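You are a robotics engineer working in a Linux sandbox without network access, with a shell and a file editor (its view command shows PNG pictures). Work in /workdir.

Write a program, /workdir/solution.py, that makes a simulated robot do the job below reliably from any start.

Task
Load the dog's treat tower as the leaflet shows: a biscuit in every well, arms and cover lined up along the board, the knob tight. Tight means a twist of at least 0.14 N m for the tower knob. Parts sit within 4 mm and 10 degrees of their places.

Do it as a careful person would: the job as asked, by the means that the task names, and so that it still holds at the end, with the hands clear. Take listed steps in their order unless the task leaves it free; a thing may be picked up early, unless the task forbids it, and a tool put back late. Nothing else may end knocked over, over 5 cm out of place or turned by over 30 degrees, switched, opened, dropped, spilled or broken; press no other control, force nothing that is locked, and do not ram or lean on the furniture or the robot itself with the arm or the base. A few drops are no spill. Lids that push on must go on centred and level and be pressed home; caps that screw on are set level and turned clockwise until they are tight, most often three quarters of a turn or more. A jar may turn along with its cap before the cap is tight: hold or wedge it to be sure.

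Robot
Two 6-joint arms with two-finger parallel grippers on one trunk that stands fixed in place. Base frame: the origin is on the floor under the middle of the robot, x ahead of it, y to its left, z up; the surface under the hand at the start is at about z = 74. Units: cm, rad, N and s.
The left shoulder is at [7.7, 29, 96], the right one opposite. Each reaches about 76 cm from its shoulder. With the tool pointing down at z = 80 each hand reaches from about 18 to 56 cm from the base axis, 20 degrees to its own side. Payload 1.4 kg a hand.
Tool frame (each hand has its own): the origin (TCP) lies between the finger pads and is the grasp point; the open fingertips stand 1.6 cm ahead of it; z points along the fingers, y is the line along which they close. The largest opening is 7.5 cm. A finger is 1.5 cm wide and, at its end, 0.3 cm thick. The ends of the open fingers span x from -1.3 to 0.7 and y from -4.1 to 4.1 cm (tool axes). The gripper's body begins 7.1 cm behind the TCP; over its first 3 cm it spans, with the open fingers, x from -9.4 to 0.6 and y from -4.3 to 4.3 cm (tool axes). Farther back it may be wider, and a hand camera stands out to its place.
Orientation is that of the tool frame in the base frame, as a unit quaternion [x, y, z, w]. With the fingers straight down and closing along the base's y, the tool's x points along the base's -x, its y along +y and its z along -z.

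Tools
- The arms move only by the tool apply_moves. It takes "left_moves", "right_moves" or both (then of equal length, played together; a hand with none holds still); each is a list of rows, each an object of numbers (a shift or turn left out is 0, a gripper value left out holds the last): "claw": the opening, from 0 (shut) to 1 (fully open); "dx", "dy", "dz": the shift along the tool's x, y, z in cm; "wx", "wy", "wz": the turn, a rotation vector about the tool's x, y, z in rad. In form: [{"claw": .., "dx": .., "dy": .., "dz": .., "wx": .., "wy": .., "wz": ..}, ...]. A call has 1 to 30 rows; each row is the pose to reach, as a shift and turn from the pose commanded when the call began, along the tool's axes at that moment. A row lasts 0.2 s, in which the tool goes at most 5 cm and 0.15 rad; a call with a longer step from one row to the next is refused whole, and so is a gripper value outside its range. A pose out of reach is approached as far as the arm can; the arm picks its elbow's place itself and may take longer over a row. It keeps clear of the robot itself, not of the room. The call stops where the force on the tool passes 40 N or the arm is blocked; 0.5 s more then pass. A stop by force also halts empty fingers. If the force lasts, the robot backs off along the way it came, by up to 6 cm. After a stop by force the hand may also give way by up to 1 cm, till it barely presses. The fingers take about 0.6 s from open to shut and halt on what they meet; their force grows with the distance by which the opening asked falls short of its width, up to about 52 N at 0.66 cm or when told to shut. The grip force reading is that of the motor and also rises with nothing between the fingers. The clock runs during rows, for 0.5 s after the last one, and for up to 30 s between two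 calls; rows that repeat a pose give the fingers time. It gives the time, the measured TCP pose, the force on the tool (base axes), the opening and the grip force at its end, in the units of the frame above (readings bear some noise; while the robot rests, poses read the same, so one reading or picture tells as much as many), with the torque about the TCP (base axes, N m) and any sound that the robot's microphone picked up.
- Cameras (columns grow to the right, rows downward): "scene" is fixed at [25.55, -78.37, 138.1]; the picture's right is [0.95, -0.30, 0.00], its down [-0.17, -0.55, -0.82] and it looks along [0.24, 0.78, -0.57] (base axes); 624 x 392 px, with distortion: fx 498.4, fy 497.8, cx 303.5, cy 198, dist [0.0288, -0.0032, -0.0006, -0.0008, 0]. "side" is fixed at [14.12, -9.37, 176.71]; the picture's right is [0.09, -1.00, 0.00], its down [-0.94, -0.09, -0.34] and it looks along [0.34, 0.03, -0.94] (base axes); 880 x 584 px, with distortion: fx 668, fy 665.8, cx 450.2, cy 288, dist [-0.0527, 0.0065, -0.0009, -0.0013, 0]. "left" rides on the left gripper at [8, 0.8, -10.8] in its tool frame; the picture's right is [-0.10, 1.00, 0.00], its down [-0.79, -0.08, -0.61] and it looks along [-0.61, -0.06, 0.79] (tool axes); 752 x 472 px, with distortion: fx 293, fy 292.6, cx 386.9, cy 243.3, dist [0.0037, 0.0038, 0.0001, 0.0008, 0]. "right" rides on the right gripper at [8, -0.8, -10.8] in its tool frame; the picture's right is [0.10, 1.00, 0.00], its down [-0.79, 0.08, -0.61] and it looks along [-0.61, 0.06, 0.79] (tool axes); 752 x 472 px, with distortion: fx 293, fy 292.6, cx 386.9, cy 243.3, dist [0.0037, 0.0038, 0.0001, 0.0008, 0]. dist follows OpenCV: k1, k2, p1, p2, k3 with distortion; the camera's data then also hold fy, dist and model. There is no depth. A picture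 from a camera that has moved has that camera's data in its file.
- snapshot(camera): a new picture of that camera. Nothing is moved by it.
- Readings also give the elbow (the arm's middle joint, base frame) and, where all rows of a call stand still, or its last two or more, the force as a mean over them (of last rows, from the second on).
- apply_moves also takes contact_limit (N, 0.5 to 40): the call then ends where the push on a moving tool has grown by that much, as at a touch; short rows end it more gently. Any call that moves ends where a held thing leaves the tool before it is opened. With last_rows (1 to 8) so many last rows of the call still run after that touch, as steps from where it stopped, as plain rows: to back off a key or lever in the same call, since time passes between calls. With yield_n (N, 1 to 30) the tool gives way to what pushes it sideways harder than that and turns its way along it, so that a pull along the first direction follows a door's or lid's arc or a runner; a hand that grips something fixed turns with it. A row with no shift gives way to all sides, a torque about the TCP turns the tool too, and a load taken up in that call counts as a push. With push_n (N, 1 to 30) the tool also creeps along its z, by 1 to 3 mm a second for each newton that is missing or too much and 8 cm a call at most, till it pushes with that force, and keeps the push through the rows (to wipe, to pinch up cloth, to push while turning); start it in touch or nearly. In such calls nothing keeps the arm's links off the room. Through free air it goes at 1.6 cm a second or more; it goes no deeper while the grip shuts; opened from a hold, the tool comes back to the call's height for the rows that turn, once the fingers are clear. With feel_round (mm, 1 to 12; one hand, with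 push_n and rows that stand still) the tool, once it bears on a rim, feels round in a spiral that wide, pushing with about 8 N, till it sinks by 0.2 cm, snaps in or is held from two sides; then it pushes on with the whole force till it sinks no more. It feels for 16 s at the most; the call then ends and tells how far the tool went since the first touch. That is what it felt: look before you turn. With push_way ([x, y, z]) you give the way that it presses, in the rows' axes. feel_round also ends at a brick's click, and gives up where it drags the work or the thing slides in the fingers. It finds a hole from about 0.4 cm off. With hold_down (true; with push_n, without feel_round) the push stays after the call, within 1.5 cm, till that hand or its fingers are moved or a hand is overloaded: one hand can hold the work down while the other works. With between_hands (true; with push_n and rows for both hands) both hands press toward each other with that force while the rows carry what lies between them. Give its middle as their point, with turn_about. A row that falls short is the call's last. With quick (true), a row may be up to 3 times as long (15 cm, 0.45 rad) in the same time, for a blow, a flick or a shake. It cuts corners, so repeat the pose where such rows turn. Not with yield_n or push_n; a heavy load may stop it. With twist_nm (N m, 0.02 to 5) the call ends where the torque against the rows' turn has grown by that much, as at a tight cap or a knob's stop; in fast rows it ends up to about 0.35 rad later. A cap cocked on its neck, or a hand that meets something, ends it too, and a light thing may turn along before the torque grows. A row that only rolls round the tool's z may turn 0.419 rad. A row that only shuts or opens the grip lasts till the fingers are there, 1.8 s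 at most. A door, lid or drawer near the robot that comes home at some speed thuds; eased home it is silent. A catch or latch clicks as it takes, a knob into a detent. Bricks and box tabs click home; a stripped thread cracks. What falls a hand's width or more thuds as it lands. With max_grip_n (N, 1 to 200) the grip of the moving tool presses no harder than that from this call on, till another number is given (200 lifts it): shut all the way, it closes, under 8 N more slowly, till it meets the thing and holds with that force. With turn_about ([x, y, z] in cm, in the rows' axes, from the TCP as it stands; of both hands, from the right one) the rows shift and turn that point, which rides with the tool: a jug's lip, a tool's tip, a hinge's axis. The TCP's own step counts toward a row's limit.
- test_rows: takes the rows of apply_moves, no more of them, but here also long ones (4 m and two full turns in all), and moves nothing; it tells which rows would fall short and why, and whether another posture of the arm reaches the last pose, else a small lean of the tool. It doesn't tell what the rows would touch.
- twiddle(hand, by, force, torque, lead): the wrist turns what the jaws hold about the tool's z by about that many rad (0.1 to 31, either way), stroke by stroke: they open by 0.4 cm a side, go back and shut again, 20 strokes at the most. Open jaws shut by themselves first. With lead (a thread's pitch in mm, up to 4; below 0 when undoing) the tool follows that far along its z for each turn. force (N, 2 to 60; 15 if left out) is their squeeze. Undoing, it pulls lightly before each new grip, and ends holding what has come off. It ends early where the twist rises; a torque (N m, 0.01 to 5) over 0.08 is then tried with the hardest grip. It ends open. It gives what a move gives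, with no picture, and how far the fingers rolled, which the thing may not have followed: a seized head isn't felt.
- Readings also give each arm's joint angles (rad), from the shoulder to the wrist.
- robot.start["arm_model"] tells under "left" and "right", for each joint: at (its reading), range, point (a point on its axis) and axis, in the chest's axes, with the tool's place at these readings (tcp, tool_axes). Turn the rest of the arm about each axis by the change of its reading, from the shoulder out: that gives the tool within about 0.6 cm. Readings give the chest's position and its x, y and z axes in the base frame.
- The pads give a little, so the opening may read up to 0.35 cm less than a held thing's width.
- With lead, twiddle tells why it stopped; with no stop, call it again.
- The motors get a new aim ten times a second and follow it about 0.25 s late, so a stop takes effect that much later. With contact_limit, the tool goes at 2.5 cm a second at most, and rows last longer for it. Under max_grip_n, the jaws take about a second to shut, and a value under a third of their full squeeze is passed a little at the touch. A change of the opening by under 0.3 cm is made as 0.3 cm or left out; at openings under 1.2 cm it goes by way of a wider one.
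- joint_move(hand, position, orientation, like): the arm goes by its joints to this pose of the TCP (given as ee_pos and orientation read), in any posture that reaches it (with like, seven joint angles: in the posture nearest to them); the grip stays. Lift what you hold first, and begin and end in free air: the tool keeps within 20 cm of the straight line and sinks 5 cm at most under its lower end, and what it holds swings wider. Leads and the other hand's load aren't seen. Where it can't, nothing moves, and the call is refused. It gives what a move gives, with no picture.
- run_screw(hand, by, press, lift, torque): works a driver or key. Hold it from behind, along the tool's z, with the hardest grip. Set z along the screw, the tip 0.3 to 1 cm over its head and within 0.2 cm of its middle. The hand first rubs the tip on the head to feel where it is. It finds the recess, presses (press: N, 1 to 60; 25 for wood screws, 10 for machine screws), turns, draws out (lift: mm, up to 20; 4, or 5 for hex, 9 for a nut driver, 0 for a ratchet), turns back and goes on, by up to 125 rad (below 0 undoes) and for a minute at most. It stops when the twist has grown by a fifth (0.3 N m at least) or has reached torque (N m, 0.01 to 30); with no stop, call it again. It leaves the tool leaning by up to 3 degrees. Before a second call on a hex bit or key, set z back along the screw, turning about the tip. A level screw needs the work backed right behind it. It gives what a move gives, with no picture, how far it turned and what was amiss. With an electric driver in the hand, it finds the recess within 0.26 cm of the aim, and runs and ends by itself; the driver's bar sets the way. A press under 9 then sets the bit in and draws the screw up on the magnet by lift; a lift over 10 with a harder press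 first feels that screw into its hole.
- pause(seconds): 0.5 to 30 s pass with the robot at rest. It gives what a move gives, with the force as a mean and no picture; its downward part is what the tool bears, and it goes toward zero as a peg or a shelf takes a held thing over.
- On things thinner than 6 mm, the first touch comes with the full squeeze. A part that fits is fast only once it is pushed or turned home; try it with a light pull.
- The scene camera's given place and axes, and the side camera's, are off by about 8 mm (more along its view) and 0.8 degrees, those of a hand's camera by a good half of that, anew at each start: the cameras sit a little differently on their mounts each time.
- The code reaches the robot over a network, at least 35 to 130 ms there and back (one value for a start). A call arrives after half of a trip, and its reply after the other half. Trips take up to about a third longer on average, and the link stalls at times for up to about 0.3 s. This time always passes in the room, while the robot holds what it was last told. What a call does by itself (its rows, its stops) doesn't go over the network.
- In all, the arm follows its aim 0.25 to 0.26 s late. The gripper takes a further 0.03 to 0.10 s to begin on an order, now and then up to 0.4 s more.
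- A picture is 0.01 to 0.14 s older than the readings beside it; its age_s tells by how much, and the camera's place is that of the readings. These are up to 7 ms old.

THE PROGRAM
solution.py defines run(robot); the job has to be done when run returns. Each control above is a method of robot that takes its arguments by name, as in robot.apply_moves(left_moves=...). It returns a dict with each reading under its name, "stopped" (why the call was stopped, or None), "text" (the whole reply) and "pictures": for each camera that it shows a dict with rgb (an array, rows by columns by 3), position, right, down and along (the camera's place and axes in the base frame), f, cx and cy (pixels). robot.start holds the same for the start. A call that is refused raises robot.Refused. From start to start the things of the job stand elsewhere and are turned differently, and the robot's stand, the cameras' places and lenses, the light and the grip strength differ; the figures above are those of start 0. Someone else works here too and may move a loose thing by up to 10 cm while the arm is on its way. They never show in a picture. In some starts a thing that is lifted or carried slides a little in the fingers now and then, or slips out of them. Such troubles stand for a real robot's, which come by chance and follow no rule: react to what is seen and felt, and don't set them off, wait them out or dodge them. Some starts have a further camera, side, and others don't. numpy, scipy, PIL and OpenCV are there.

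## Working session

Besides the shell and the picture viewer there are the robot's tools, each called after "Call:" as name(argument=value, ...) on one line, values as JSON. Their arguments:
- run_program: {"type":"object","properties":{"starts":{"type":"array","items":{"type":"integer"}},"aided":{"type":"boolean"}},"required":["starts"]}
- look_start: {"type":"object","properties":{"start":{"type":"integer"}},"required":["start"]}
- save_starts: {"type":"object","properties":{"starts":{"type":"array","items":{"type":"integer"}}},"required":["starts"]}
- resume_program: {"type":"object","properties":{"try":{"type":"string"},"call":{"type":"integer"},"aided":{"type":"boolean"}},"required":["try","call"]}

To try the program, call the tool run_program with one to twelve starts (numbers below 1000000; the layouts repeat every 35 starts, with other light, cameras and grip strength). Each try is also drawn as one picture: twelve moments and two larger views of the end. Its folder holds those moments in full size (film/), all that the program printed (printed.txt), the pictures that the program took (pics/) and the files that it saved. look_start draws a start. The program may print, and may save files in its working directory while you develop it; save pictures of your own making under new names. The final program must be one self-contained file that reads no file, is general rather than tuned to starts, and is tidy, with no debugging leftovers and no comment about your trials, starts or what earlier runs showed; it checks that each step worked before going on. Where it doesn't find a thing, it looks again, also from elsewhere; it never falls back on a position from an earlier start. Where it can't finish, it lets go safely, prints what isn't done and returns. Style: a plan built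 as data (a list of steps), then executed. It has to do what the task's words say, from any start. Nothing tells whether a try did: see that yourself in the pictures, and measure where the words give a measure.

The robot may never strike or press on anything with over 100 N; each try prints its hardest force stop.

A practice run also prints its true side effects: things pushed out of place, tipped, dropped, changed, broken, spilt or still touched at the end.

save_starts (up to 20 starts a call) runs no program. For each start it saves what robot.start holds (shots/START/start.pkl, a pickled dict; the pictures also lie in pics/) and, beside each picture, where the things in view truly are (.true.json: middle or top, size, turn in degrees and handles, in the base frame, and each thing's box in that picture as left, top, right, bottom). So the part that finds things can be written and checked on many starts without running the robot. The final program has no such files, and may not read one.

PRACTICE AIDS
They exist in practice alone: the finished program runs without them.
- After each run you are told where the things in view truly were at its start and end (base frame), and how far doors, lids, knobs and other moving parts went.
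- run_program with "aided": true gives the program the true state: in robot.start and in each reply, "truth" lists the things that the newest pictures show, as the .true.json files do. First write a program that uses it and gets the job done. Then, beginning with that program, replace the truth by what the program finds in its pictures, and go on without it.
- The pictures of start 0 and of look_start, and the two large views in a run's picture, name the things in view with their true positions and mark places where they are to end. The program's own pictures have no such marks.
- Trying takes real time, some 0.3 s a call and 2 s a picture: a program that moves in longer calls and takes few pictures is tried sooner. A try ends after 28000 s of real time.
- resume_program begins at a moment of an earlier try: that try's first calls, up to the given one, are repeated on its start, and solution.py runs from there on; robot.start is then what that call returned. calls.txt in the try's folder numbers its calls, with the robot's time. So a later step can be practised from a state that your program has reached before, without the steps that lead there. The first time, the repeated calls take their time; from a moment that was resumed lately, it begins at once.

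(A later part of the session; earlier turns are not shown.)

Call:
run_program(starts=[9,10,11,13,16,17,18,20,22,24,25,26], aided=true)

```text
start 9: the program ran to its end; ended at 231 s after 123 calls; force stops 0; side effects: none; picture: runs/050_start9/film.png
truly, at the start (base frame, cm): treat tower board middle [50.9, -4.9, 80.4], turned -95.0 degrees; blue swivel arm middle [39.7, -29.1, 75.2], turned 173.0 degrees; dog biscuit middle [40.0, 24.3, 74.7], turned 89.0 degrees; dog biscuit middle [36.9, -2.6, 74.7], turned -67.0 degrees; yellow swivel arm middle [47.4, 32.0, 75.2], turned 174.0 degrees; dog biscuit middle [34.7, 6.5, 74.7], turned 105.0 degrees; dog biscuit middle [57.1, -27.8, 74.7], turned 146.0 degrees; green swivel arm middle [53.0, -40.2, 75.2], turned -176.0 degrees; dog biscuit middle [64.7, -31.1, 74.7], turned 62.0 degrees; dog biscuit middle [36.4, -17.2, 74.7], turned -125.0 degrees; white swivel cover middle [54.9, 16.7, 74.7], turned -7.0 degrees; tower knob middle [30.7, -10.4, 75.2], turned 78.0 degrees; scrap tray middle [48.0, -57.2, 75.1], turned -90.0 degrees
truly, at the end (base frame, cm): treat tower board middle [50.9, -4.9, 80.4], turned -95.0 degrees; blue swivel arm middle [50.9, -4.9, 78.4], turned -93.0 degrees; dog biscuit middle [29.6, -23.7, 74.7], turned 29.0 degrees; dog biscuit middle [36.9, -2.6, 74.7], turned -67.0 degrees; yellow swivel arm middle [47.4, 32.0, 75.2], turned 174.0 degrees; dog biscuit middle [34.7, 6.5, 74.7], turned 105.0 degrees; dog biscuit middle [57.1, -27.8, 74.7], turned 146.0 degrees; green swivel arm middle [53.0, -40.2, 75.2], turned -176.0 degrees; dog biscuit middle [64.7, -31.1, 74.7], turned 62.0 degrees; dog biscuit middle [36.4, -17.2, 74.7], turned -125.0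 degrees; white swivel cover middle [54.9, 16.7, 74.7], turned -7.0 degrees; tower knob middle [30.7, -10.4, 75.2], turned 78.0 degrees; scrap tray middle [48.0, -57.2, 75.1], turned -90.0 degrees
first biscuit into the blue arm: the blue arm isn't where it was
first biscuit into the blue arm: the blue arm isn't where it was
first biscuit into the blue arm: the blue arm isn't where it was
first biscuit into the blue arm: the blue arm isn't where it was
first biscuit into the blue arm: the blue arm isn't where it was
first biscuit into the blue arm: the blue arm isn't where it was
Not done: first biscuit into the blue arm, second biscuit into the blue arm, yellow arm onto the post, yellow arm in line, first biscuit into the yellow arm, second biscuit into the yellow arm, green arm onto the post, green arm in line, first biscuit into the green arm, second biscuit into the green arm, cover onto the post, arms and cover in line, knob onto the stud, knob tight

start 10: the program ran to its end; ended at 984 s after 566 calls; force stops 0; side effects: dt biscuit1 broken; dt biscuit2 broken; picture: runs/050_start10/film.png
truly, at the start (base frame, cm): treat tower board middle [60.0, 1.4, 80.4], turned 91.0 degrees; blue swivel arm middle [62.4, -17.5, 75.2], turned 0.0 degrees; dog biscuit middle [44.5, -9.0, 74.7], turned 3.0 degrees; dog biscuit middle [36.3, -12.7, 74.7], turned 98.0 degrees; yellow swivel arm middle [60.0, 30.5, 75.2], turned 0.0 degrees; dog biscuit middle [54.5, 37.6, 74.7], turned -88.0 degrees; dog biscuit middle [39.6, -18.6, 74.7], turned 13.0 degrees; green swivel arm middle [68.1, -32.6, 75.2], turned 166.0 degrees; dog biscuit middle [42.7, 1.5, 74.7], turned 125.0 degrees; dog biscuit middle [40.7, 15.8, 74.7], turned -16.0 degrees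; white swivel cover middle [59.1, 22.7, 74.7], turned 0.0 degrees; tower knob middle [41.5, -24.5, 75.2], turned 88.0 degrees
truly, at the end (base frame, cm): treat tower board middle [60.0, 1.4, 80.4], turned 91.0 degrees; blue swivel arm middle [60.1, 1.3, 78.4], turned 89.0 degrees; dog biscuit middle [59.9, -5.4, 78.5], turned 4.0 degrees; dog biscuit middle [120.0, 80.0, -5999.3], turned 98.0 degrees; yellow swivel arm middle [60.1, 1.3, 80.8], turned -88.0 degrees; dog biscuit middle [220.0, 80.0, -5999.3], turned -88.0 degrees; dog biscuit middle [60.3, -5.5, 81.0], turned 3.0 degrees; green swivel arm middle [60.1, 1.4, 83.2], turned -88.0 degrees; dog biscuit middle [59.9, 8.0, 81.0], turned 66.0 degrees; dog biscuit middle [60.2, 8.2, 78.5], turned -76.0 degrees; white swivel cover middle [59.1, 22.7, 74.7], turned 0.0 degrees; tower knob middle [41.5, -24.5, 75.2], turned 88.0 degrees; scrap tray middle [53.0, -52.2, 75.1], turned -90.0 degrees; thumb nut middle [53.5, -70.0, 86.0], turned -90.0 degrees; stove fan head middle [51.7, -70.0, 83.0], turned -90.0 degrees
first biscuit into the blue arm: the fingers missed the biscuit
second biscuit into the blue arm: the biscuit has been moved
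first biscuit into the green arm: the fingers missed the biscuit
first biscuit into the green arm: no biscuit is to be seen
first biscuit into the green arm: no biscuit is to be seen
first biscuit into the green arm: no biscuit is to be seen
first biscuit into the green arm: no biscuit is to be seen
first biscuit into the green arm: no biscuit is to be seen
Not done: first biscuit into the green arm, second biscuit into the green arm, cover onto the post, arms and cover in line, knob onto the stud, knob tight

start 11: the program ran to its end; ended at 1574 s after 909 calls; force stops 0; side effects: none; picture: runs/050_start11/film.png
truly, at the start (base frame, cm): treat tower board middle [61.5, 1.6, 80.4], turned -94.0 degrees; blue swivel arm middle [67.4, -20.7, 75.2], turned 10.0 degrees; dog biscuit middle [48.3, 9.3, 74.7], turned -43.0 degrees; dog biscuit middle [35.7, 23.7, 74.7], turned -20.0 degrees; yellow swivel arm middle [48.6, 36.8, 75.2], turned -2.0 degrees; dog biscuit middle [39.1, -16.0, 74.7], turned -159.0 degrees; dog biscuit middle [33.9, 14.4, 74.7], turned 75.0 degrees; green swivel arm middle [62.5, -34.2, 75.2], turned -10.0 degrees; dog biscuit middle [47.2, -0.3, 74.7], turned 90.0 degrees; dog biscuit middle [48.8, -22.3, 74.7], turned 53.0 degrees; white swivel cover middle [60.0, 23.1, 74.7], turned -6.0 degrees; tower knob middle [41.3, -9.7, 75.2], turned 30.0 degrees
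truly, at the end (base frame, cm): treat tower board middle [61.6, 1.6, 80.4], turned -94.0 degrees; blue swivel arm middle [61.6, 1.6, 78.4], turned 86.0 degrees; dog biscuit middle [61.9, 8.5, 80.9], turned -86.0 degrees; dog biscuit middle [61.1, -5.2, 83.4], turned -40.0 degrees; yellow swivel arm middle [61.6, 1.6, 80.8], turned -93.0 degrees; dog biscuit middle [61.9, 8.3, 78.5], turned 158.0 degrees; dog biscuit middle [61.1, -5.1, 80.9], turned 50.0 degrees; green swivel arm middle [61.5, 1.6, 83.2], turned 86.0 degrees; dog biscuit middle [62.2, 8.3, 83.4], turned 57.0 degrees; dog biscuit middle [61.1, -5.3, 78.5], turned 59.0 degrees; white swivel cover middle [61.5, 1.6, 85.1], turned -94.0 degrees; tower knob middle [61.6, 1.6, 87.1], turned -7.0 degrees; scrap tray middle [53.0, -52.2, 75.1], turned -90.0 degrees; thumb nut middle [53.5, -70.0, 86.0], turned -90.0 degrees; stove fan head middle [51.7, -70.0, 83.0], turned -90.0 degrees
blue arm onto the post: stopped in row 6 (right hand): the held thing left the tool; the commanded pose is now the measured one
The treat tower is loaded.

start 13: the program ran to its end; ended at 301 s after 162 calls; force stops 0; side effects: none; picture: runs/050_start13/film.png
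truly, at the start (base frame, cm): treat tower board middle [56.0, -1.4, 80.4], turned -80.0 degrees; blue swivel arm middle [55.0, -21.5, 75.2], turned 0.0 degrees; dog biscuit middle [66.5, 31.1, 74.7], turned 71.0 degrees; dog biscuit middle [38.0, 11.5, 74.7], turned -118.0 degrees; yellow swivel arm middle [37.0, 30.3, 75.2], turned 98.0 degrees; dog biscuit middle [35.4, -19.3, 74.7], turned -142.0 degrees; dog biscuit middle [37.4, -6.0, 74.7], turned 80.0 degrees; green swivel arm middle [54.9, -35.8, 75.2], turned 178.0 degrees; dog biscuit middle [37.6, -12.7, 74.7], turned 90.0 degrees; dog biscuit middle [31.4, 15.2, 74.7], turned -173.0 degrees; white swivel cover middle [56.6, 21.7, 74.7], turned 8.0 degrees; tower knob middle [40.4, -27.3, 75.2], turned 106.0 degrees
truly, at the end (base frame, cm): treat tower board middle [56.0, -1.4, 80.4], turned -80.0 degrees; blue swivel arm middle [56.0, -1.4, 78.4], turned 99.0 degrees; dog biscuit middle [55.0, 5.1, 78.5], turned 2.0 degrees; dog biscuit middle [38.0, 11.5, 74.7], turned -118.0 degrees; yellow swivel arm middle [56.0, -1.4, 80.8], turned 140.0 degrees; dog biscuit middle [35.4, -19.3, 74.7], turned -142.0 degrees; dog biscuit middle [37.4, -6.0, 74.7], turned 80.0 degrees; green swivel arm middle [54.9, -35.8, 75.2], turned 178.0 degrees; dog biscuit middle [57.1, -8.2, 78.5], turned 100.0 degrees; dog biscuit middle [31.4, 15.2, 74.7], turned -173.0 degrees; white swivel cover middle [56.6, 21.7, 74.7], turned 8.0 degrees; tower knob middle [40.4, -27.3, 75.2], turned 106.0 degrees; scrap tray middle [48.0, -52.2, 75.1], turned -90.0 degrees; thumb nut middle [48.5, -70.0, 86.0], turned -90.0 degrees; stove fan head middle [46.7, -70.0, 83.0], turned -90.0 degrees; new module middle [48.5,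 -70.0, 80.5], turned -90.0 degrees
yellow arm in line: the left hand doesn't reach that far
yellow arm in line: the left hand doesn't reach that far
yellow arm in line: the left hand doesn't reach that far
yellow arm in line: the left hand doesn't reach that far
yellow arm in line: the left hand doesn't reach that far
yellow arm in line: the left hand doesn't reach that far
Not done: yellow arm in line, first biscuit into the yellow arm, second biscuit into the yellow arm, green arm onto the post, green arm in line, first biscuit into the green arm, second biscuit into the green arm, cover onto the post, arms and cover in line, knob onto the stud, knob tight

start 16: the program ran to its end; ended at 1395 s after 763 calls; force stops 0; side effects: none; picture: runs/050_start16/film.png
truly, at the start (base frame, cm): treat tower board middle [61.8, -11.1, 80.4], turned -88.0 degrees; blue swivel arm middle [59.9, -31.5, 75.2], turned 1.0 degrees; dog biscuit middle [37.2, -25.7, 74.7], turned -161.0 degrees; dog biscuit middle [33.2, 2.9, 74.7], turned -139.0 degrees; yellow swivel arm middle [53.4, 29.3, 75.2], turned 101.0 degrees; dog biscuit middle [40.9, 4.1, 74.7], turned -61.0 degrees; dog biscuit middle [41.9, -4.7, 74.7], turned 6.0 degrees; green swivel arm middle [48.8, -44.5, 75.2], turned 18.0 degrees; dog biscuit middle [46.7, -13.0, 74.7], turned 104.0 degrees; dog biscuit middle [44.8, -22.4, 74.7], turned -144.0 degrees; white swivel cover middle [58.7, 12.5, 74.7], turned 0.0 degrees; tower knob middle [28.7, -7.9, 75.2], turned -131.0 degrees
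truly, at the end (base frame, cm): treat tower board middle [61.8, -11.1, 80.4], turned -88.0 degrees; blue swivel arm middle [61.8, -11.1, 78.4], turned 93.0 degrees; dog biscuit middle [61.9, -17.8, 83.4], turned 178.0 degrees; dog biscuit middle [62.0, -17.8, 80.9], turned 171.0 degrees; yellow swivel arm middle [61.8, -11.1, 80.8], turned 91.0 degrees; dog biscuit middle [61.6, -4.2, 80.9], turned -59.0 degrees; dog biscuit middle [62.0, -4.0, 83.4], turned -17.0 degrees; green swivel arm middle [61.8, -11.1, 83.2], turned 90.0 degrees; dog biscuit middle [61.4, -4.1, 78.5], turned 108.0 degrees; dog biscuit middle [62.1, -18.0, 78.5], turned -142.0 degrees; white swivel cover middle [61.8, -11.1, 85.1], turned -89.0 degrees; tower knob middle [61.8, -11.1, 87.1], turned 160.0 degrees; scrap tray middle [53.0, -62.2, 75.1], turned -90.0 degrees
The treat tower is loaded.

start 17: the program ran to its end; ended at 1460 s after 857 calls; force stops 0; side effects: none; picture: runs/050_start17/film.png
truly, at the start (base frame, cm): treat tower board middle [59.3, 1.8, 80.4], turned -82.0 degrees; blue swivel arm middle [55.9, -20.4, 75.2], turned 9.0 degrees; dog biscuit middle [43.2, -3.8, 74.7], turned 30.0 degrees; dog biscuit middle [24.2, -8.6, 74.7], turned 126.0 degrees; yellow swivel arm middle [29.4, 17.3, 75.2], turned 69.0 degrees; dog biscuit middle [32.6, -2.4, 74.7], turned -165.0 degrees; dog biscuit middle [52.5, -31.3, 74.7], turned -35.0 degrees; green swivel arm middle [66.9, -33.3, 75.2], turned -13.0 degrees; dog biscuit middle [37.7, -8.9, 74.7], turned 3.0 degrees; dog biscuit middle [40.4, -19.3, 74.7], turned -33.0 degrees; white swivel cover middle [49.9, 34.1, 74.7], turned 113.0 degrees; tower knob middle [34.5, -27.1, 75.2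], turned -118.0 degrees; scrap tray middle [48.0, -52.2, 75.1], turned -90.0 degrees
truly, at the end (base frame, cm): treat tower board middle [59.2, 1.8, 80.4], turned -82.0 degrees; blue swivel arm middle [59.3, 1.8, 78.4], turned 96.0 degrees; dog biscuit middle [58.3, 8.6, 83.4], turned -149.0 degrees; yellow swivel arm middle [59.3, 1.8, 80.8], turned 98.0 degrees; dog biscuit middle [59.6, -4.9, 83.4], turned 154.0 degrees; green swivel arm middle [59.3, 1.8, 83.2], turned 96.0 degrees; dog biscuit middle [59.8, -4.9, 80.9], turned 0.0 degrees; dog biscuit middle [57.9, 8.6, 80.9], turned -17.0 degrees; white swivel cover middle [59.2, 1.8, 85.1], turned 99.0 degrees; tower knob middle [59.2, 1.8, 87.1], turned -95.0 degrees; scrap tray middle [48.0, -52.2, 75.1], turned -90.0 degrees; thumb nut middle [48.5, -70.0, 86.0], turned -90.0 degrees; stove fan head middle [46.7, -70.0, 83.0], turned -90.0 degrees; new module middle [48.5, -70.0, 80.5], turned -90.0 degrees
The treat tower is loaded.

start 18: the program ran to its end; ended at 1484 s after 861 calls; force stops 0; side effects: none; picture: runs/050_start18/film.png
truly, at the start (base frame, cm): treat tower board middle [61.9, -4.1, 80.4], turned -92.0 degrees; blue swivel arm middle [57.9, -25.1, 75.2], turned -12.0 degrees; dog biscuit middle [38.0, 4.0, 74.7], turned 127.0 degrees; dog biscuit middle [40.9, 13.8, 74.7], turned -24.0 degrees; yellow swivel arm middle [72.4, 33.9, 75.2], turned -28.0 degrees; dog biscuit middle [48.8, 5.7, 74.7], turned 86.0 degrees; dog biscuit middle [38.8, -24.1, 74.7], turned -70.0 degrees; green swivel arm middle [64.0, -39.2, 75.2], turned 157.0 degrees; dog biscuit middle [43.6, 1.3, 74.7], turned 89.0 degrees; dog biscuit middle [45.9, -5.4, 74.7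], turned -72.0 degrees; white swivel cover middle [61.6, 17.9, 74.7], turned -8.0 degrees; tower knob middle [45.0, -14.8, 75.2], turned -10.0 degrees
truly, at the end (base frame, cm): treat tower board middle [61.6, -4.4, 80.4], turned -93.0 degrees; blue swivel arm middle [61.7, -4.5, 78.4], turned 87.0 degrees; dog biscuit middle [62.0, 2.1, 78.5], turned 84.0 degrees; dog biscuit middle [61.4, -11.2, 80.9], turned -36.0 degrees; yellow swivel arm middle [61.6, -4.4, 80.8], turned -93.0 degrees; dog biscuit middle [61.3, -11.3, 78.5], turned 83.0 degrees; dog biscuit middle [62.0, 2.3, 83.4], turned -18.0 degrees; green swivel arm middle [61.6, -4.4, 83.2], turned -93.0 degrees; dog biscuit middle [61.1, -11.3, 83.4], turned 84.0 degrees; dog biscuit middle [62.1, 2.3, 80.9], turned -96.0 degrees; white swivel cover middle [61.7, -4.4, 85.1], turned -92.0 degrees; tower knob middle [61.6, -4.4, 87.1], turned -7.0 degrees; scrap tray middle [53.0, -57.2, 75.1], turned -90.0 degrees
The treat tower is loaded.

start 20: the program ran to its end; ended at 1398 s after 847 calls; force stops 0; side effects: none; picture: runs/050_start20/film.png
truly, at the start (base frame, cm): treat tower board middle [58.4, -6.7, 80.4], turned -84.0 degrees; blue swivel arm middle [56.4, -27.7, 75.2], turned -1.0 degrees; dog biscuit middle [49.2, 29.3, 74.7], turned -142.0 degrees; dog biscuit middle [38.2, 26.6, 74.7], turned 66.0 degrees; yellow swivel arm middle [64.4, 27.8, 75.2], turned -178.0 degrees; dog biscuit middle [44.3, -12.2, 74.7], turned 179.0 degrees; dog biscuit middle [37.9, -2.7, 74.7], turned -102.0 degrees; green swivel arm middle [56.7, -40.7, 75.2], turned 142.0 degrees; dog biscuit middle [33.9, 9.1, 74.7], turned -104.0 degrees; dog biscuit middle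 [31.9, -25.2, 74.7], turned -125.0 degrees; white swivel cover middle [51.0, 15.0, 74.7], turned 0.0 degrees; tower knob middle [39.9, -22.7, 75.2], turned -96.0 degrees; scrap tray middle [48.0, -57.2, 75.1], turned -90.0 degrees
truly, at the end (base frame, cm): treat tower board middle [58.5, -6.8, 80.4], turned -85.0 degrees; blue swivel arm middle [58.5, -6.8, 78.4], turned 94.0 degrees; dog biscuit middle [58.0, -0.1, 78.5], turned 162.0 degrees; dog biscuit middle [57.8, -0.1, 80.9], turned 13.0 degrees; yellow swivel arm middle [58.5, -6.8, 80.8], turned 96.0 degrees; dog biscuit middle [58.7, -13.6, 78.5], turned -178.0 degrees; dog biscuit middle [59.1, -13.6, 80.9], turned -117.0 degrees; green swivel arm middle [58.5, -6.8, 83.2], turned -86.0 degrees; dog biscuit middle [58.9, -13.5, 83.4], turned -170.0 degrees; dog biscuit middle [58.3, -0.2, 83.4], turned -69.0 degrees; white swivel cover middle [58.5, -6.8, 85.1], turned -85.0 degrees; tower knob middle [58.5, -6.8, 87.1], turned -116.0 degrees; scrap tray middle [48.0, -57.2, 75.1], turned -90.0 degrees; thumb nut middle [48.5, -75.0, 86.0], turned -90.0 degrees
The treat tower is loaded.

start 22: the program ran to its end; ended at 1373 s after 812 calls; force stops 0; side effects: none; picture: runs/050_start22/film.png
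truly, at the start (base frame, cm): treat tower board middle [57.2, 5.8, 80.4], turned -92.0 degrees; blue swivel arm middle [55.3, -13.2, 75.2], turned 2.0 degrees; dog biscuit middle [44.7, 33.7, 74.7], turned -108.0 degrees; dog biscuit middle [44.0, 7.7, 74.7], turned 124.0 degrees; yellow swivel arm middle [57.2, 42.5, 75.2], turned 12.0 degrees; dog biscuit middle [37.8, 6.9, 74.7], turned -58.0 degrees; dog biscuit middle [46.6, -21.7, 74.7], turned 29.0 degrees; green swivel arm middle [60.7, -31.4, 75.2], turned -171.0 degrees; dog biscuit middle [41.9, -27.4, 74.7], turned 24.0 degrees; dog biscuit middle [38.3, 23.6, 74.7], turned -128.0 degrees; white swivel cover middle [58.2, 27.3, 74.7], turned 178.0 degrees; tower knob middle [35.4, -3.6, 75.2], turned -28.0 degrees; scrap tray middle [48.0, -47.2, 75.1], turned -90.0 degrees; thumb nut middle [48.5, -65.0, 86.0], turned -90.0 degrees; stove fan head middle [46.7, -65.0, 83.0], turned -90.0 degrees; stove fan foot middle [48.5, -65.0, 80.1], turned -90.0 degrees
truly, at the end (base frame, cm): treat tower board middle [57.1, 5.9, 80.4], turned -92.0 degrees; blue swivel arm middle [57.2, 5.9, 78.4], turned 88.0 degrees; dog biscuit middle [57.1, -1.1, 83.4], turned -148.0 degrees; dog biscuit middle [57.5, 12.5, 80.9], turned 53.0 degrees; yellow swivel arm middle [57.1, 5.8, 80.8], turned -93.0 degrees; dog biscuit middle [57.3, 12.6, 78.5], turned -131.0 degrees; dog biscuit middle [56.8, -1.0, 80.9], turned 27.0 degrees; green swivel arm middle [57.1, 5.9, 83.2], turned -91.0 degrees; dog biscuit middle [56.7, -0.9, 78.5], turned 22.0 degrees; dog biscuit middle [57.1, 12.5, 83.4], turned 162.0 degrees; white swivel cover middle [57.1, 5.9, 85.1], turned 90.0 degrees; tower knob middle [57.1, 5.9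, 87.1], turned -89.0 degrees; scrap tray middle [48.0, -47.2, 75.1], turned -90.0 degrees; thumb nut middle [48.5, -65.0, 86.0], turned -90.0 degrees; stove fan head middle [46.7, -65.0, 83.0], turned -90.0 degrees; new module middle [48.5, -65.0, 80.5], turned -90.0 degrees
green arm onto the post: stopped in row 7 (right hand): the held thing left the tool; the commanded pose is now the measured one
The treat tower is loaded.

start 24: the program ran to its end; ended at 86 s after 38 calls; force stops 0; side effects: none; picture: runs/050_start24/film.png
truly, at the start (base frame, cm): treat tower board middle [61.9, 5.7, 80.4], turned 92.0 degrees; blue swivel arm middle [64.6, -19.7, 75.2], turned 5.0 degrees; dog biscuit middle [31.3, -3.4, 74.7], turned 67.0 degrees; dog biscuit middle [35.1, 32.0, 74.7], turned 10.0 degrees; yellow swivel arm middle [57.7, 43.2, 75.2], turned -63.0 degrees; dog biscuit middle [37.0, -9.0, 74.7], turned 128.0 degrees; dog biscuit middle [37.6, 4.6, 74.7], turned 46.0 degrees; green swivel arm middle [47.2, -29.9, 75.2], turned -174.0 degrees; dog biscuit middle [38.2, -20.2, 74.7], turned -75.0 degrees; dog biscuit middle [27.6, 11.5, 74.7], turned -23.0 degrees; white swivel cover middle [59.5, 27.2, 74.7], turned -3.0 degrees; tower knob middle [47.0, -15.6, 75.2], turned -87.0 degrees
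truly, at the end (base frame, cm): treat tower board middle [61.9, 5.7, 80.4], turned 92.0 degrees; blue swivel arm middle [64.6, -19.7, 75.2], turned 5.0 degrees; dog biscuit middle [31.3, -3.4, 74.7], turned 67.0 degrees; dog biscuit middle [35.1, 32.0, 74.7], turned 10.0 degrees; yellow swivel arm middle [57.7, 43.2, 75.2], turned -63.0 degrees; dog biscuit middle [37.0, -9.0, 74.7], turned 128.0 degrees; dog biscuit middle [37.6, 4.6, 74.7], turned 46.0 degrees; green swivel arm middle [47.2, -29.9, 75.2], turned -174.0 degrees; dog biscuit middle [38.2, -20.2, 74.7], turned -75.0 degrees; dog biscuit middle [27.6, 11.5, 74.7], turned -23.0 degrees; white swivel cover middle [59.5, 27.2, 74.7], turned -3.0 degrees; tower knob middle [47.0, -15.6, 75.2], turned -87.0 degrees; scrap tray middle [48.0, -47.2, 75.1], turned -90.0 degrees; thumb nut middle [48.5, -65.0, 86.0], turned -90.0 degrees; stove fan head middle [46.7, -65.0, 83.0], turned -90.0 degrees; new module middle [48.5, -65.0, 80.5], turned -90.0 degrees
blue arm onto the post: the blue arm has been moved
blue arm onto the post: the fingers don't get around the blue arm
blue arm onto the post: the left hand doesn't reach that far
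blue arm onto the post: the left hand doesn't reach that far
blue arm onto the post: the left hand doesn't reach that far
blue arm onto the post: the left hand doesn't reach that far
Not done: blue arm onto the post, blue arm in line, first biscuit into the blue arm, second biscuit into the blue arm, yellow arm onto the post, yellow arm in line, first biscuit into the yellow arm, second biscuit into the yellow arm, green arm onto the post, green arm in line, first biscuit into the green arm, second biscuit into the green arm, cover onto the post, arms and cover in line, knob onto the stud, knob tight

start 25: the program ran to its end; ended at 1628 s after 943 calls; force stops 0; side effects: none; picture: runs/050_start25/film.png
truly, at the start (base frame, cm): treat tower board middle [58.6, -6.9, 80.4], turned -90.0 degrees; blue swivel arm middle [55.0, -26.5, 75.2], turned 0.0 degrees; dog biscuit middle [36.9, -16.6, 74.7], turned -134.0 degrees; dog biscuit middle [45.3, -13.5, 74.7], turned 96.0 degrees; yellow swivel arm middle [61.6, 29.1, 75.2], turned 161.0 degrees; dog biscuit middle [40.3, -23.4, 74.7], turned 130.0 degrees; dog biscuit middle [35.5, 18.9, 74.7], turned -95.0 degrees; green swivel arm middle [51.5, -40.1, 75.2], turned 3.0 degrees; dog biscuit middle [39.6, 11.1, 74.7], turned 43.0 degrees; dog biscuit middle [43.6, -7.5, 74.7], turned 21.0 degrees; white swivel cover middle [54.8, 14.8, 74.7], turned -7.0 degrees; tower knob middle [34.4, -5.1, 75.2], turned 55.0 degrees
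truly, at the end (base frame, cm): treat tower board middle [58.6, -6.9, 80.4], turned -90.0 degrees; blue swivel arm middle [58.6, -6.8, 78.4], turned 89.0 degrees; dog biscuit middle [58.2, -13.7, 78.5], turned -134.0 degrees; dog biscuit middle [58.2, -13.5, 83.4], turned 55.0 degrees; yellow swivel arm middle [58.5, -6.9, 80.8], turned 89.0 degrees; green swivel arm middle [58.6, -6.8, 83.2], turned 89.0 degrees; dog biscuit middle [58.3, -13.6, 80.9], turned 0.0 degrees; white swivel cover middle [58.5, -6.9, 85.1], turned -90.0 degrees; tower knob middle [58.6, -6.9, 87.1], turned 143.0 degrees; scrap tray middle [48.0, -57.2, 75.1], turned -90.0 degrees
yellow arm onto the post: the left hand doesn't reach that far
green arm onto the post: stopped in row 6 (right hand): the held thing left the tool; the commanded pose is now the measured one
first biscuit into the green arm: the left hand doesn't reach that far
cover onto the post: the cover doesn't come to rest over its place
The treat tower is loaded.

start 26: the program ran to its end; ended at 731 s after 433 calls; force stops 0; side effects: dt biscuit5 broken; picture: runs/050_start26/film.png
truly, at the start (base frame, cm): treat tower board middle [59.0, -1.6, 80.4], turned 77.0 degrees; blue swivel arm middle [53.2, -22.0, 75.2], turned 2.0 degrees; dog biscuit middle [57.5, 39.3, 74.7], turned 110.0 degrees; dog biscuit middle [39.6, 8.9, 74.7], turned -5.0 degrees; yellow swivel arm middle [49.6, 29.4, 75.2], turned -6.0 degrees; dog biscuit middle [30.1, 2.7, 74.7], turned 47.0 degrees; dog biscuit middle [34.0, -17.3, 74.7], turned 121.0 degrees; green swivel arm middle [60.0, -32.6, 75.2], turned -169.0 degrees; dog biscuit middle [36.5, 18.5, 74.7], turned 0.0 degrees; dog biscuit middle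 [29.5, -12.1, 74.7], turned 177.0 degrees; white swivel cover middle [58.4, 20.0, 74.7], turned 176.0 degrees; tower knob middle [42.9, -2.9, 75.2], turned -90.0 degrees
truly, at the end (base frame, cm): treat tower board middle [59.0, -1.6, 80.4], turned 77.0 degrees; blue swivel arm middle [59.0, -1.6, 78.4], turned 75.0 degrees; dog biscuit middle [60.9, 4.8, 78.5], turned 56.0 degrees; dog biscuit middle [60.3, 5.2, 81.0], turned -46.0 degrees; yellow swivel arm middle [59.0, -1.6, 80.8], turned -101.0 degrees; dog biscuit middle [57.3, -8.3, 78.5], turned 63.0 degrees; dog biscuit middle [60.5, 5.0, 83.4], turned -176.0 degrees; green swivel arm middle [59.0, -1.6, 83.2], turned -103.0 degrees; dog biscuit middle [515.0, 80.0, -5999.3], turned 177.0 degrees; white swivel cover middle [58.4, 20.0, 74.7], turned 176.0 degrees; tower knob middle [42.9, -2.9, 75.2], turned -90.0 degrees; scrap tray middle [48.0, -52.2, 75.1], turned -90.0 degrees; thumb nut middle [48.5, -70.0, 86.0], turned -90.0 degrees; stove fan head middle [46.7, -70.0, 83.0], turned -90.0 degrees; new module middle [48.5, -70.0, 80.5], turned -90.0 degrees
blue arm onto the post: the blue arm has been moved
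first biscuit into the green arm: the fingers missed the biscuit
second biscuit into the green arm: no biscuit is to be seen
second biscuit into the green arm: no biscuit is to be seen
second biscuit into the green arm: no biscuit is to be seen
second biscuit into the green arm: no biscuit is to be seen
second biscuit into the green arm: no biscuit is to be seen
second biscuit into the green arm: no biscuit is to be seen
Not done: second biscuit into the green arm, cover onto the post, arms and cover in line, knob onto the stud, knob tight
```

```bash
cd /workdir; for s in 10 26; do echo == $s; grep -B7 -A2 "fingers missed" runs/050_start$s/log.txt | cut -c1-200; grep -A3 "take biscuit" runs/050_start$s/log.txt | grep -E "take|gap"; done; head -5 runs/050_start10/calls.txt; ls runs/050_start10 | head -30
```

```text
== 10
  53   107  sweep push right [-40.   0.  40.]
  55   111  look 10 r d[-0.2 -0.3 -0.3 -0.7  0.1  0.1] board 0.92/123 blue  0.68/96 yaw -41.6/-41 0.1s
  60   124  look 11 r d[-0.   0.   0.1  0.2  0.3  0.1] board 0.81/115 blue  0.75/135 yaw -0.8/-1 0.1s
  60   124 STEP fill blue arm 1
  60   124  take biscuit left tilt 40 [54.74 37.6  74.  ]
  63   137  look 12 l d[ 0.  -0.3 -0.  -0.8 -0.1  0.3] biscu 0.95/29 0.1s
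  65   140  look 13 l d[-0.1  0.1  0.   0.2  0.  -0.1] biscu 0.87/27 0.1s
  70   145 TROUBLE the fingers missed the biscuit
  70   145   gap 4.99 0.2
  71   151 SOUND heard crash
--
 437   777  look 64 l d[ 0.  -0.  -0.2  0.3  0.4 -0. ] board 0.87/38 blue  0.93/31 yaw -2.5/-2 yello 0.89/35 yaw 0.4/1 green 0.63/118 yaw 0.8/1 0.1s
 437   777 STEP fill green arm 1
 447   793  locate biscuit 5 from [54.77 37.63 74.  ] to False None 0.08
 457   808  locate biscuit 10 from [54.77 37.63 74.  ] to False None 0.19
 457   808  take biscuit left tilt 40 [ 36.36 -12.5   74.  ]
 459   817  look 65 l d[-0.1  0.4 -0.5  1.2 -1.1  0.1] biscu 0.91/29 0.1s
 461   820  look 66 l d[ 0.1  0.1 -0.1  0.   0.2 -0.1] biscu 0.90/27 0.1s
 466   825 TROUBLE the fingers missed the biscuit
 466   825   gap 4.99 0.0
 467   830 SOUND heard crash
  60   124  take biscuit left tilt 40 [54.74 37.6  74.  ]
  90   178  take biscuit left tilt 40 [40.9  15.92 74.  ]
  97   194   gap 2.92 2.6
 133   249  take biscuit right tilt 40 [44.56 -8.85 74.  ]
 158   296  take biscuit right tilt 40 [ 45.17 -15.71  74.  ]
 166   313   gap 2.92 4.4
 282   508  take biscuit right tilt 40 [ 39.6 -18.4  74. ]
 290   524   gap 2.92 3.0
 331   588  take biscuit left tilt 40 [42.81  1.66 74.  ]
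 338   603   gap 2.92 3.5
 457   808  take biscuit left tilt 40 [ 36.36 -12.5   74.  ]
== 26
 241   425  sweep push left [-30.   0.  40.]
 244   436  look 64 l d[ 0.1  0.3 -0.2  0.5  0.   0.1] board 0.83/59 green 0.67/138 yaw -30.2/-30 0.1s
 248   447  look 65 l d[-0.  -0.2 -0.2  0.5 -0.1 -0. ] board 0.95/34 blue  0.89/35 yaw -2.4/-2 yello 0.93/38 yaw 1.4/2 green 0.56/141 yaw -0.2/0 0.1s
 248   447 STEP fill green arm 1
 248   447  take biscuit left tilt 40 [ 29.72 -11.9   74.  ]
 251   456  look 66 l d[ 0.2  0.3 -0.5  0.3  0.1  0. ] biscu 0.87/28 0.1s
 253   458  look 67 l d[ 0.1  0.   0.   0.3 -0.   0. ] biscu 0.86/27 0.1s
 263   470 TROUBLE the fingers missed the biscuit
 263   470   gap 5.03 0.1
 264   476 SOUND heard crash
  64   121  take biscuit left tilt 40 [57.72 39.41 74.  ]
  74   143   gap 2.96 3.1
  85   159  take biscuit right tilt 40 [30.35  2.94 74.  ]
  94   180   gap 2.92 2.0
 139   265  take biscuit right tilt 40 [36.75 18.76 74.  ]
 150   289   gap 2.92 5.5
 161   304  take biscuit left tilt 40 [39.83  9.15 74.  ]
 170   323   gap 2.92 4.4
 248   447  take biscuit left tilt 40 [ 29.72 -11.9   74.  ]
 284   503  take biscuit left tilt 40 [ 34.2  -17.11  74.  ]
 293   521   gap 2.96 3.5
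1 1.6 s apply_moves
2 2.4 s joint_move
3 5.5 s apply_moves
4 6.9 s apply_moves
5 7.7 s joint_move
calls.txt
film
film.png
log.txt
looks
pics
printed.txt
solution.py
start.pkl
state_0025.pkl
state_0053.pkl
state_0060.pkl
state_0113.pkl
state_0185.pkl
state_0235.pkl
state_0262.pkl
state_0310.pkl
state_0353.pkl
state_0409.pkl
state_0437.pkl
state_0566.pkl
survey_0025.pkl
tour_0025.pkl
tour_0080.pkl
tour_0090.pkl
tour_0123.pkl
tour_0133.pkl
tour_0148.pkl
tour_0158.pkl
tour_0196.pkl
```

```bash
cd /workdir; sed -n 62,72p runs/050_start10/calls.txt; echo; sed -n 92,98p runs/050_start10/calls.txt; echo; sed -n 333,339p runs/050_start10/calls.txt; echo; sed -n 459,468p runs/050_start10/calls.txt; echo; sed -n 252,265p runs/050_start26/calls.txt; ls dev | tr '\n' ' '; ls *.md NOTES* 2>/dev/null
```

```text
62 136.8 s apply_moves
63 137.0 s snapshot
64 139.5 s apply_moves
65 139.6 s snapshot
66 141.2 s apply_moves
67 142.2 s apply_moves
68 143.1 s apply_moves
69 143.9 s apply_moves
70 144.9 s apply_moves
71 150.6 s apply_moves
72 150.7 s snapshot

92 186.4 s snapshot
93 189.0 s apply_moves
94 189.1 s snapshot
95 190.3 s apply_moves
96 191.6 s apply_moves
97 193.5 s apply_moves
98 200.1 s apply_moves

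333 596.0 s snapshot
334 598.5 s apply_moves
335 598.6 s snapshot
336 599.8 s apply_moves
337 601.1 s apply_moves
338 603.0 s apply_moves
339 609.4 s apply_moves

459 817.5 s snapshot
460 819.8 s apply_moves
461 820.0 s snapshot
462 821.5 s apply_moves
463 822.5 s apply_moves
464 823.4 s apply_moves
465 824.2 s apply_moves
466 825.3 s apply_moves
467 830.5 s apply_moves
468 830.6 s snapshot

252 458.1 s apply_moves
253 458.1 s snapshot
254 459.6 s apply_moves
255 460.9 s apply_moves
256 462.3 s apply_moves
257 463.6 s apply_moves
258 465.0 s apply_moves
259 466.4 s apply_moves
260 467.3 s apply_moves
261 468.1 s apply_moves
262 468.9 s apply_moves
263 469.8 s apply_moves
264 476.4 s apply_moves
265 477.9 s apply_moves
a.png b.png b1.py b2.py b3.py b4.py b5.py b50.py b51.py b52.py b6.py b7.py b8.py cal.pkl colstat.py common.py drawing.py drops.npy e1.py e2.py e3.py e4.py e5.py ed.py ends.py ends2.py explib.py g1.py g2.py g3.py hy.pkl i1.py i2.py k1.py k1.txt k2.py k2.txt k3.py k4.py k5.py k6.py kin.py kinsim.py m_scene0.png m_scene1.png m_side0.png m_side1.png mkres.py mkres2.py o1.txt o2.txt p1.pkl p2.pkl plot.py r.py replay.py shapefit.py show1.py t1.py t10.py t11.py t12.py t13.py t14.py t15.py t16.py t17.py t18.py t19.py t2.py t20.py t21.py t22.py t23.py t24.py t3.py t30.py t31.py t32.py t33.py t34.py t35.py t36.py t37.py t38.py t39.py t4.py t40.py t41.py t42.py t43.py t44.py t45.py t46.py t47.py t48.py t49.py t5.py t50.py t51.py t52.py t53.py t54.py t55.py t56.py t57.py t58.py t59.py t6.py t60.py t7.py t8.py t9.py tri.py vis.py wrap.py x.py yaws.py 
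```

```bash
cd /workdir; for r in 038 039 040 041; do echo "== $r"; cat runs/${r}_start12/printed.txt | head -30 | cut -c1-200;  cat runs/${r}_start12/log.txt | head -70 | cut -c1-160; done
```

```text
== 038
== 039
Traceback (most recent call last):
  File "solution.py", line 1903, in run
    go(S, R)
    ~~^^^^^^
  File "solution.py", line 1893, in go
    g(7.5 if i%10==0 else round(rng.uniform(4.6,4.9),2)); g(round(rng.uniform(4.18,4.35),2)); g(round(rng.uniform(3.78,4.02),2))
                                                                                              ~^^^^^^^^^^^^^^^^^^^^^^^^^^^^^^^^^
  File "solution.py", line 1885, in g
    hand.command([{"claw":x/FULL_GAP}],hand.aim); out.append((x,hand.gap,hand.squeeze,_ST['t']))
    ~~~~~~~~~~~~^^^^^^^^^^^^^^^^^^^^^^^^^^^^^^^^
  File "solution.py", line 749, in command
    raise Trouble(reply["stopped"])
<run_path>.Trouble: stopped in row 1 (left hand): the held thing left the tool; the commanded pose is now the measured one
  27    41  look 1 l d[-0.   0.1 -0.4  0.9 -0.5  0. ] knob 0.88/42 0.3s
  29    44  look 2 l d[ 0.1  0.   0.  -0.2  0.3 -0.1] knob 0.80/39 0.3s
  73    88 STOP stopped in row 1 (left hand): the held thing left the tool; the commanded pose is now the measured one
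  73    88 TROUBLE stopped in row 1 (left hand): the held thing left the tool; the commanded pose is now the measured one
== 040
  27    41  look 1 l d[-0.1  0.1 -0.4  0.8 -0.4  0. ] knob 0.86/42 0.3s
  29    44  look 2 l d[-0.  -0.   0.1 -0.   0.1 -0. ] knob 0.81/39 0.9s
== 041
  27    41  look 1 l d[-0.   0.1 -0.4  0.9 -0.5  0. ] knob 0.87/42 0.2s
  29    44  look 2 l d[ 0.1 -0.   0.  -0.1  0.3 -0.1] knob 0.78/39 0.3s
  38    54 T 4.9 5.1 0 [(4.17, 4.15), (3.99, 4.15), (3.97, 4.15), (3.95, 3.93)]
  46    62 T 4.2 3.7 0 [(4.17, 4.17), (4.01, 4.17), (3.99, 4.17), (3.97, 3.94)]
  53    68 T 5.8 5.3 0 [(4.17, 4.15), (3.99, 4.15), (3.97, 4.15), (3.95, 3.93)]
  60    75 T 5.5 5.8 0 [(4.17, 4.13), (3.97, 4.13), (3.95, 4.13), (3.93, 3.93)]
  68    83 T 3.5 3.7 0 [(4.17, 4.17), (4.01, 4.17), (3.99, 4.17), (3.97, 3.94)]
  76    90 T 4.4 3.8 0 [(4.17, 4.17), (4.01, 4.17), (3.99, 4.17), (3.97, 3.93)]
  84    98 T 3.2 4.2 0 [(4.17, 4.17), (4.01, 4.17), (3.99, 4.17), (3.97, 3.93)]
  92   106 T 5.2 4.5 0 [(4.17, 4.15), (3.99, 4.15), (3.97, 4.15), (3.95, 3.93)]
  99   113 T 3.4 3.1 0 [(4.17, 4.18), (4.02, 4.18), (4.0, 4.18), (3.98, 3.94)]
 107   120 T 5.0 4.8 0 [(4.17, 4.15), (3.99, 4.15), (3.97, 4.15), (3.95, 3.93)]
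 115   128 T 4.7 5.4 0 [(4.17, 4.15), (3.99, 4.15), (3.97, 4.15), (3.95, 3.93)]
 122   135 T 5.3 5.5 0 [(4.17, 4.13), (3.97, 4.13), (3.95, 4.13), (3.93, 3.93)]
 129   142 T 6.4 6.2 0 [(4.17, 4.11), (3.95, 4.11), (3.93, 4.11), (3.91, 3.93)]
 136   149 T 3.5 3.3 0 [(4.17, 4.18), (4.02, 4.18), (4.0, 4.18), (3.98, 3.94)]
 143   155 T 4.4 5.0 0 [(4.17, 4.15), (3.99, 4.15), (3.97, 4.15), (3.95, 3.93)]
 150   162 T 5.3 6.1 0 [(4.17, 4.11), (3.95, 4.11), (3.93, 4.11), (3.91, 3.93)]
 157   168 T 3.3 2.5 0 [(4.17, 4.18), (4.02, 4.18), (4.0, 4.18), (3.98, 3.94)]
 165   176 T 3.7 3.8 0 [(4.17, 4.17), (4.01, 4.17), (3.99, 4.17), (3.97, 3.93)]
 173   183 T 4.6 4.7 0 [(4.17, 4.15), (3.99, 4.15), (3.97, 4.15), (3.95, 3.93)]
 181   191 T 5.4 5.0 0 [(4.17, 4.15), (3.99, 4.15), (3.97, 4.15), (3.95, 3.93)]
 189   199 T 4.4 4.6 0 [(4.17, 4.15), (3.99, 4.15), (3.97, 4.15), (3.95, 3.93)]
 197   206 T 4.0 3.7 0 [(4.17, 4.17), (4.01, 4.17), (3.99, 4.17), (3.97, 3.93)]
 205   214 T 4.0 4.1 0 [(4.17, 4.17), (4.01, 4.17), (3.99, 4.17), (3.97, 3.93)]
 213   222 T 3.2 3.7 0 [(4.17, 4.17), (4.01, 4.17), (3.99, 4.17), (3.97, 3.93)]
 220   228 T 3.2 3.3 0 [(4.17, 4.18), (4.02, 4.18), (4.0, 4.18), (3.98, 3.93)]
 227   236 T 4.5 3.2 0 [(4.17, 4.17), (4.01, 4.17), (3.99, 4.17), (3.97, 3.93)]
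 235   244 T 3.8 3.7 0 [(4.17, 4.17), (4.01, 4.17), (3.99, 4.17), (3.97, 3.93)]
 242   251 T 3.3 3.5 0 [(4.17, 4.18), (4.02, 4.18), (4.0, 4.18), (3.98, 3.93)]
 250   260 T 3.3 3.5 0 [(4.17, 4.17), (4.01, 4.17), (3.99, 4.17), (3.97, 3.93)]
 258   267 T 4.2 4.0 0 [(4.17, 4.17), (4.01, 4.17), (3.99, 4.17), (3.97, 3.93)]
 265   274 T 3.2 2.7 0 [(4.17, 4.18), (4.02, 4.18), (4.0, 4.18), (3.98, 3.94)]
 273   282 T 4.4 4.8 0 [(4.17, 4.15), (3.99, 4.15), (3.97, 4.15), (3.95, 3.93)]
 280   288 T 4.9 5.1 0 [(4.17, 4.11), (3.95, 4.11), (3.93, 4.11), (3.91, 3.93)]
 287   294 T 1.6 1.5 0 [(4.17, 4.22), (4.06, 4.22), (4.04, 4.22), (4.02, 3.94)]
 294   301 T 3.7 3.9 0 [(4.17, 4.17), (4.01, 4.17), (3.99, 4.17), (3.97, 3.93)]
 301   308 T 5.3 4.6 0 [(4.17, 4.13), (3.97, 4.13), (3.95, 4.13), (3.93, 3.93)]
 309   315 T 4.2 3.7 0 [(4.17, 4.17), (4.01, 4.17), (3.99, 4.17), (3.97, 3.93)]
 316   322 T 3.6 3.1 0 [(4.17, 4.18), (4.02, 4.18), (4.0, 4.18), (3.98, 3.93)]
 324   330 T 4.5 4.8 0 [(4.17, 4.15), (3.99, 4.15), (3.97, 4.15), (3.95, 3.93)]
 332   338 T 4.9 4.8 0 [(4.17, 4.15), (3.99, 4.15), (3.97, 4.15), (3.95, 3.93)]
 340   346 T 3.6 3.8 0 [(4.17, 4.17), (4.01, 4.17), (3.99, 4.17), (3.97, 3.93)]
 347   353 T 3.7 3.1 0 [(4.17, 4.18), (4.02, 4.18), (4.0, 4.18), (3.98, 3.93)]
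 355   361 T 4.1 4.1 0 [(4.17, 4.17), (4.01, 4.17), (3.99, 4.17), (3.97, 3.93)]
 363   369 T 3.7 3.5 0 [(4.17, 4.17), (4.01, 4.17), (3.99, 4.17), (3.97, 3.93)]
 371   377 T 4.9 5.0 0 [(4.17, 4.15), (3.99, 4.15), (3.97, 4.15), (3.95, 3.93)]
 378   383 T 5.3 4.9 0 [(4.17, 4.11), (3.95, 4.11), (3.93, 4.11), (3.91, 3.93)]
 386   391 T 3.9 3.6 0 [(4.17, 4.17), (4.01, 4.17), (3.99, 4.17), (3.97, 3.93)]
 393   398 T 5.1 5.1 0 [(4.17, 4.13), (3.97, 4.13), (3.95, 4.13), (3.93, 3.93)]
 400   405 T 3.6 2.9 0 [(4.17, 4.18), (4.02, 4.18), (4.0, 4.18), (3.98, 3.93)]
 407   413 T 3.2 3.3 0 [(4.17, 4.17), (4.01, 4.17), (3.99, 4.17), (3.97, 3.93)]
 414   419 T 4.7 5.4 0 [(4.17, 4.13), (3.97, 4.13), (3.95, 4.13), (3.93, 3.93)]
 421   426 T 3.4 3.1 0 [(4.17, 4.18), (4.02, 4.18), (4.0, 4.18), (3.98, 3.93)]
 429   434 T 4.6 3.8 0 [(4.17, 4.17), (4.01, 4.17), (3.99, 4.17), (3.97, 3.93)]
 437   442 T 4.7 5.2 0 [(4.17, 4.15), (3.99, 4.15), (3.97, 4.15), (3.95, 3.93)]
 444   450 T 3.2 3.4 0 [(4.17, 4.18), (4.02, 4.18), (4.0, 4.18), (3.98, 3.93)]
 451   457 T 3.7 4.2 0 [(4.17, 4.17), (4.01, 4.17), (3.99, 4.17), (3.97, 3.93)]
 458   464 T 5.1 4.8 0 [(4.17, 4.13), (3.97, 4.13), (3.95, 4.13), (3.93, 3.93)]
 465   470 T 3.5 3.5 0 [(4.17, 4.18), (4.02, 4.18), (4.0, 4.18), (3.98, 3.93)]
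 473   478 T 5.4 4.6 0 [(4.17, 4.15), (3.99, 4.15), (3.97, 4.15), (3.95, 3.93)]
 481   485 T 5.0 4.6 0 [(4.17, 4.15), (3.99, 4.15), (3.97, 4.15), (3.95, 3.93)]
 489   493 T 4.4 4.7 0 [(4.17, 4.15), (3.99, 4.15), (3.97, 4.15), (3.95, 3.93)]
 497   501 T 4.2 4.9 0 [(4.17, 4.15), (3.99, 4.15), (3.97, 4.15), (3.95, 3.93)]
 504   508 T 1.6 1.5 0 [(4.17, 4.22), (4.06, 4.22), (4.04, 4.22), (4.02, 3.94)]
 512   516 T 4.5 5.0 0 [(4.17, 4.15), (3.99, 4.15), (3.97, 4.15), (3.95, 3.93)]
 519   522 T 3.3 3.5 0 [(4.17, 4.18), (4.02, 4.18), (4.0, 4.18), (3.98, 3.93)]
 526   529 T 5.0 4.7 0 [(4.17, 4.13), (3.97, 4.13), (3.95, 4.13), (3.93, 3.93)]
 533   536 T 3.3 3.7 0 [(4.17, 4.18), (4.02, 4.18), (4.0, 4.18), (3.98, 3.93)]
 541   544 T 4.8 4.4 0 [(4.17, 4.15), (3.99, 4.15), (3.97, 4.15), (3.95, 3.93)]cat: runs/038_start12/log.txt: No such file or directory
```

```bash
cd /workdir; cp -r src src_old7; cat > solution.py <<'E'
def run(robot):
    s = robot.start
    print({k: v for k, v in s.items() if k in ('time', 'stopped', 'heard') or k.startswith('left') and ('gap' in k or 'force' in k or 'pos' in k)})
    print(s['text'][:260].replace('\n', ' | '))
E
```

```text
(no output)
```

Call:
resume_program(try="050_start10", call=66)

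```text
start 10: the program ran to its end; ended at 141 s after 0 calls; force stops 0; side effects: none; picture: runs/051_start10/film.png
truly, at the start (base frame, cm): treat tower board middle [60.0, 1.4, 80.4], turned 91.0 degrees; blue swivel arm middle [62.4, -17.5, 75.2], turned 0.0 degrees; dog biscuit middle [44.5, -9.0, 74.7], turned 3.0 degrees; dog biscuit middle [36.3, -12.7, 74.7], turned 98.0 degrees; yellow swivel arm middle [60.0, 30.5, 75.2], turned 0.0 degrees; dog biscuit middle [54.5, 37.6, 74.7], turned -88.0 degrees; dog biscuit middle [39.6, -18.6, 74.7], turned 13.0 degrees; green swivel arm middle [68.1, -32.6, 75.2], turned 166.0 degrees; dog biscuit middle [42.7, 1.5, 74.7], turned 125.0 degrees; dog biscuit middle [40.7, 15.8, 74.7], turned -16.0 degrees; white swivel cover middle [59.1, 22.7, 74.7], turned 0.0 degrees; tower knob middle [41.5, -24.5, 75.2], turned 88.0 degrees
truly, at the end (base frame, cm): treat tower board middle [60.0, 1.4, 80.4], turned 91.0 degrees; blue swivel arm middle [60.1, 1.3, 78.4], turned 90.0 degrees; dog biscuit middle [44.5, -9.0, 74.7], turned 3.0 degrees; dog biscuit middle [36.3, -12.7, 74.7], turned 98.0 degrees; yellow swivel arm middle [60.0, 30.5, 75.2], turned 0.0 degrees; dog biscuit middle [54.5, 37.6, 74.7], turned -88.0 degrees; dog biscuit middle [39.6, -18.6, 74.7], turned 13.0 degrees; green swivel arm middle [68.1, -32.6, 75.2], turned 166.0 degrees; dog biscuit middle [42.7, 1.5, 74.7], turned 125.0 degrees; dog biscuit middle [40.7, 15.8, 74.7], turned -16.0 degrees; white swivel cover middle [59.1, 22.7, 74.7], turned 0.0 degrees; tower knob middle [41.5, -24.5, 75.2], turned 88.0 degrees; scrap tray middle [53.0, -52.2, 75.1], turned -90.0 degrees; thumb nut middle [53.5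, -70.0, 86.0], turned -90.0 degrees; stove fan head middle [51.7, -70.0, 83.0], turned -90.0 degrees
{'stopped': None, 'time': 141.2, 'left_ee_pos': [53.94, 37.61, 76.4], 'left_wrist_force': [-0.9, -0.4, -0.3], 'left_finger_gap': 4.99, 'left_grip_force': 0.1}
time: 141.2 | left_ee_pos: [53.94, 37.61, 76.4] | left_orientation: [-0.006, 0.937, 0.009, 0.35] | left_wrist_force: [-0.9, -0.4, -0.3] | left_wrist_torque: [0.02, 0.01, -0.01] | left_finger_gap: 4.99 | left_grip_force: 0.1 | left_joint angles: [-0.178, 0.709, 0.0, 1.932, -
```

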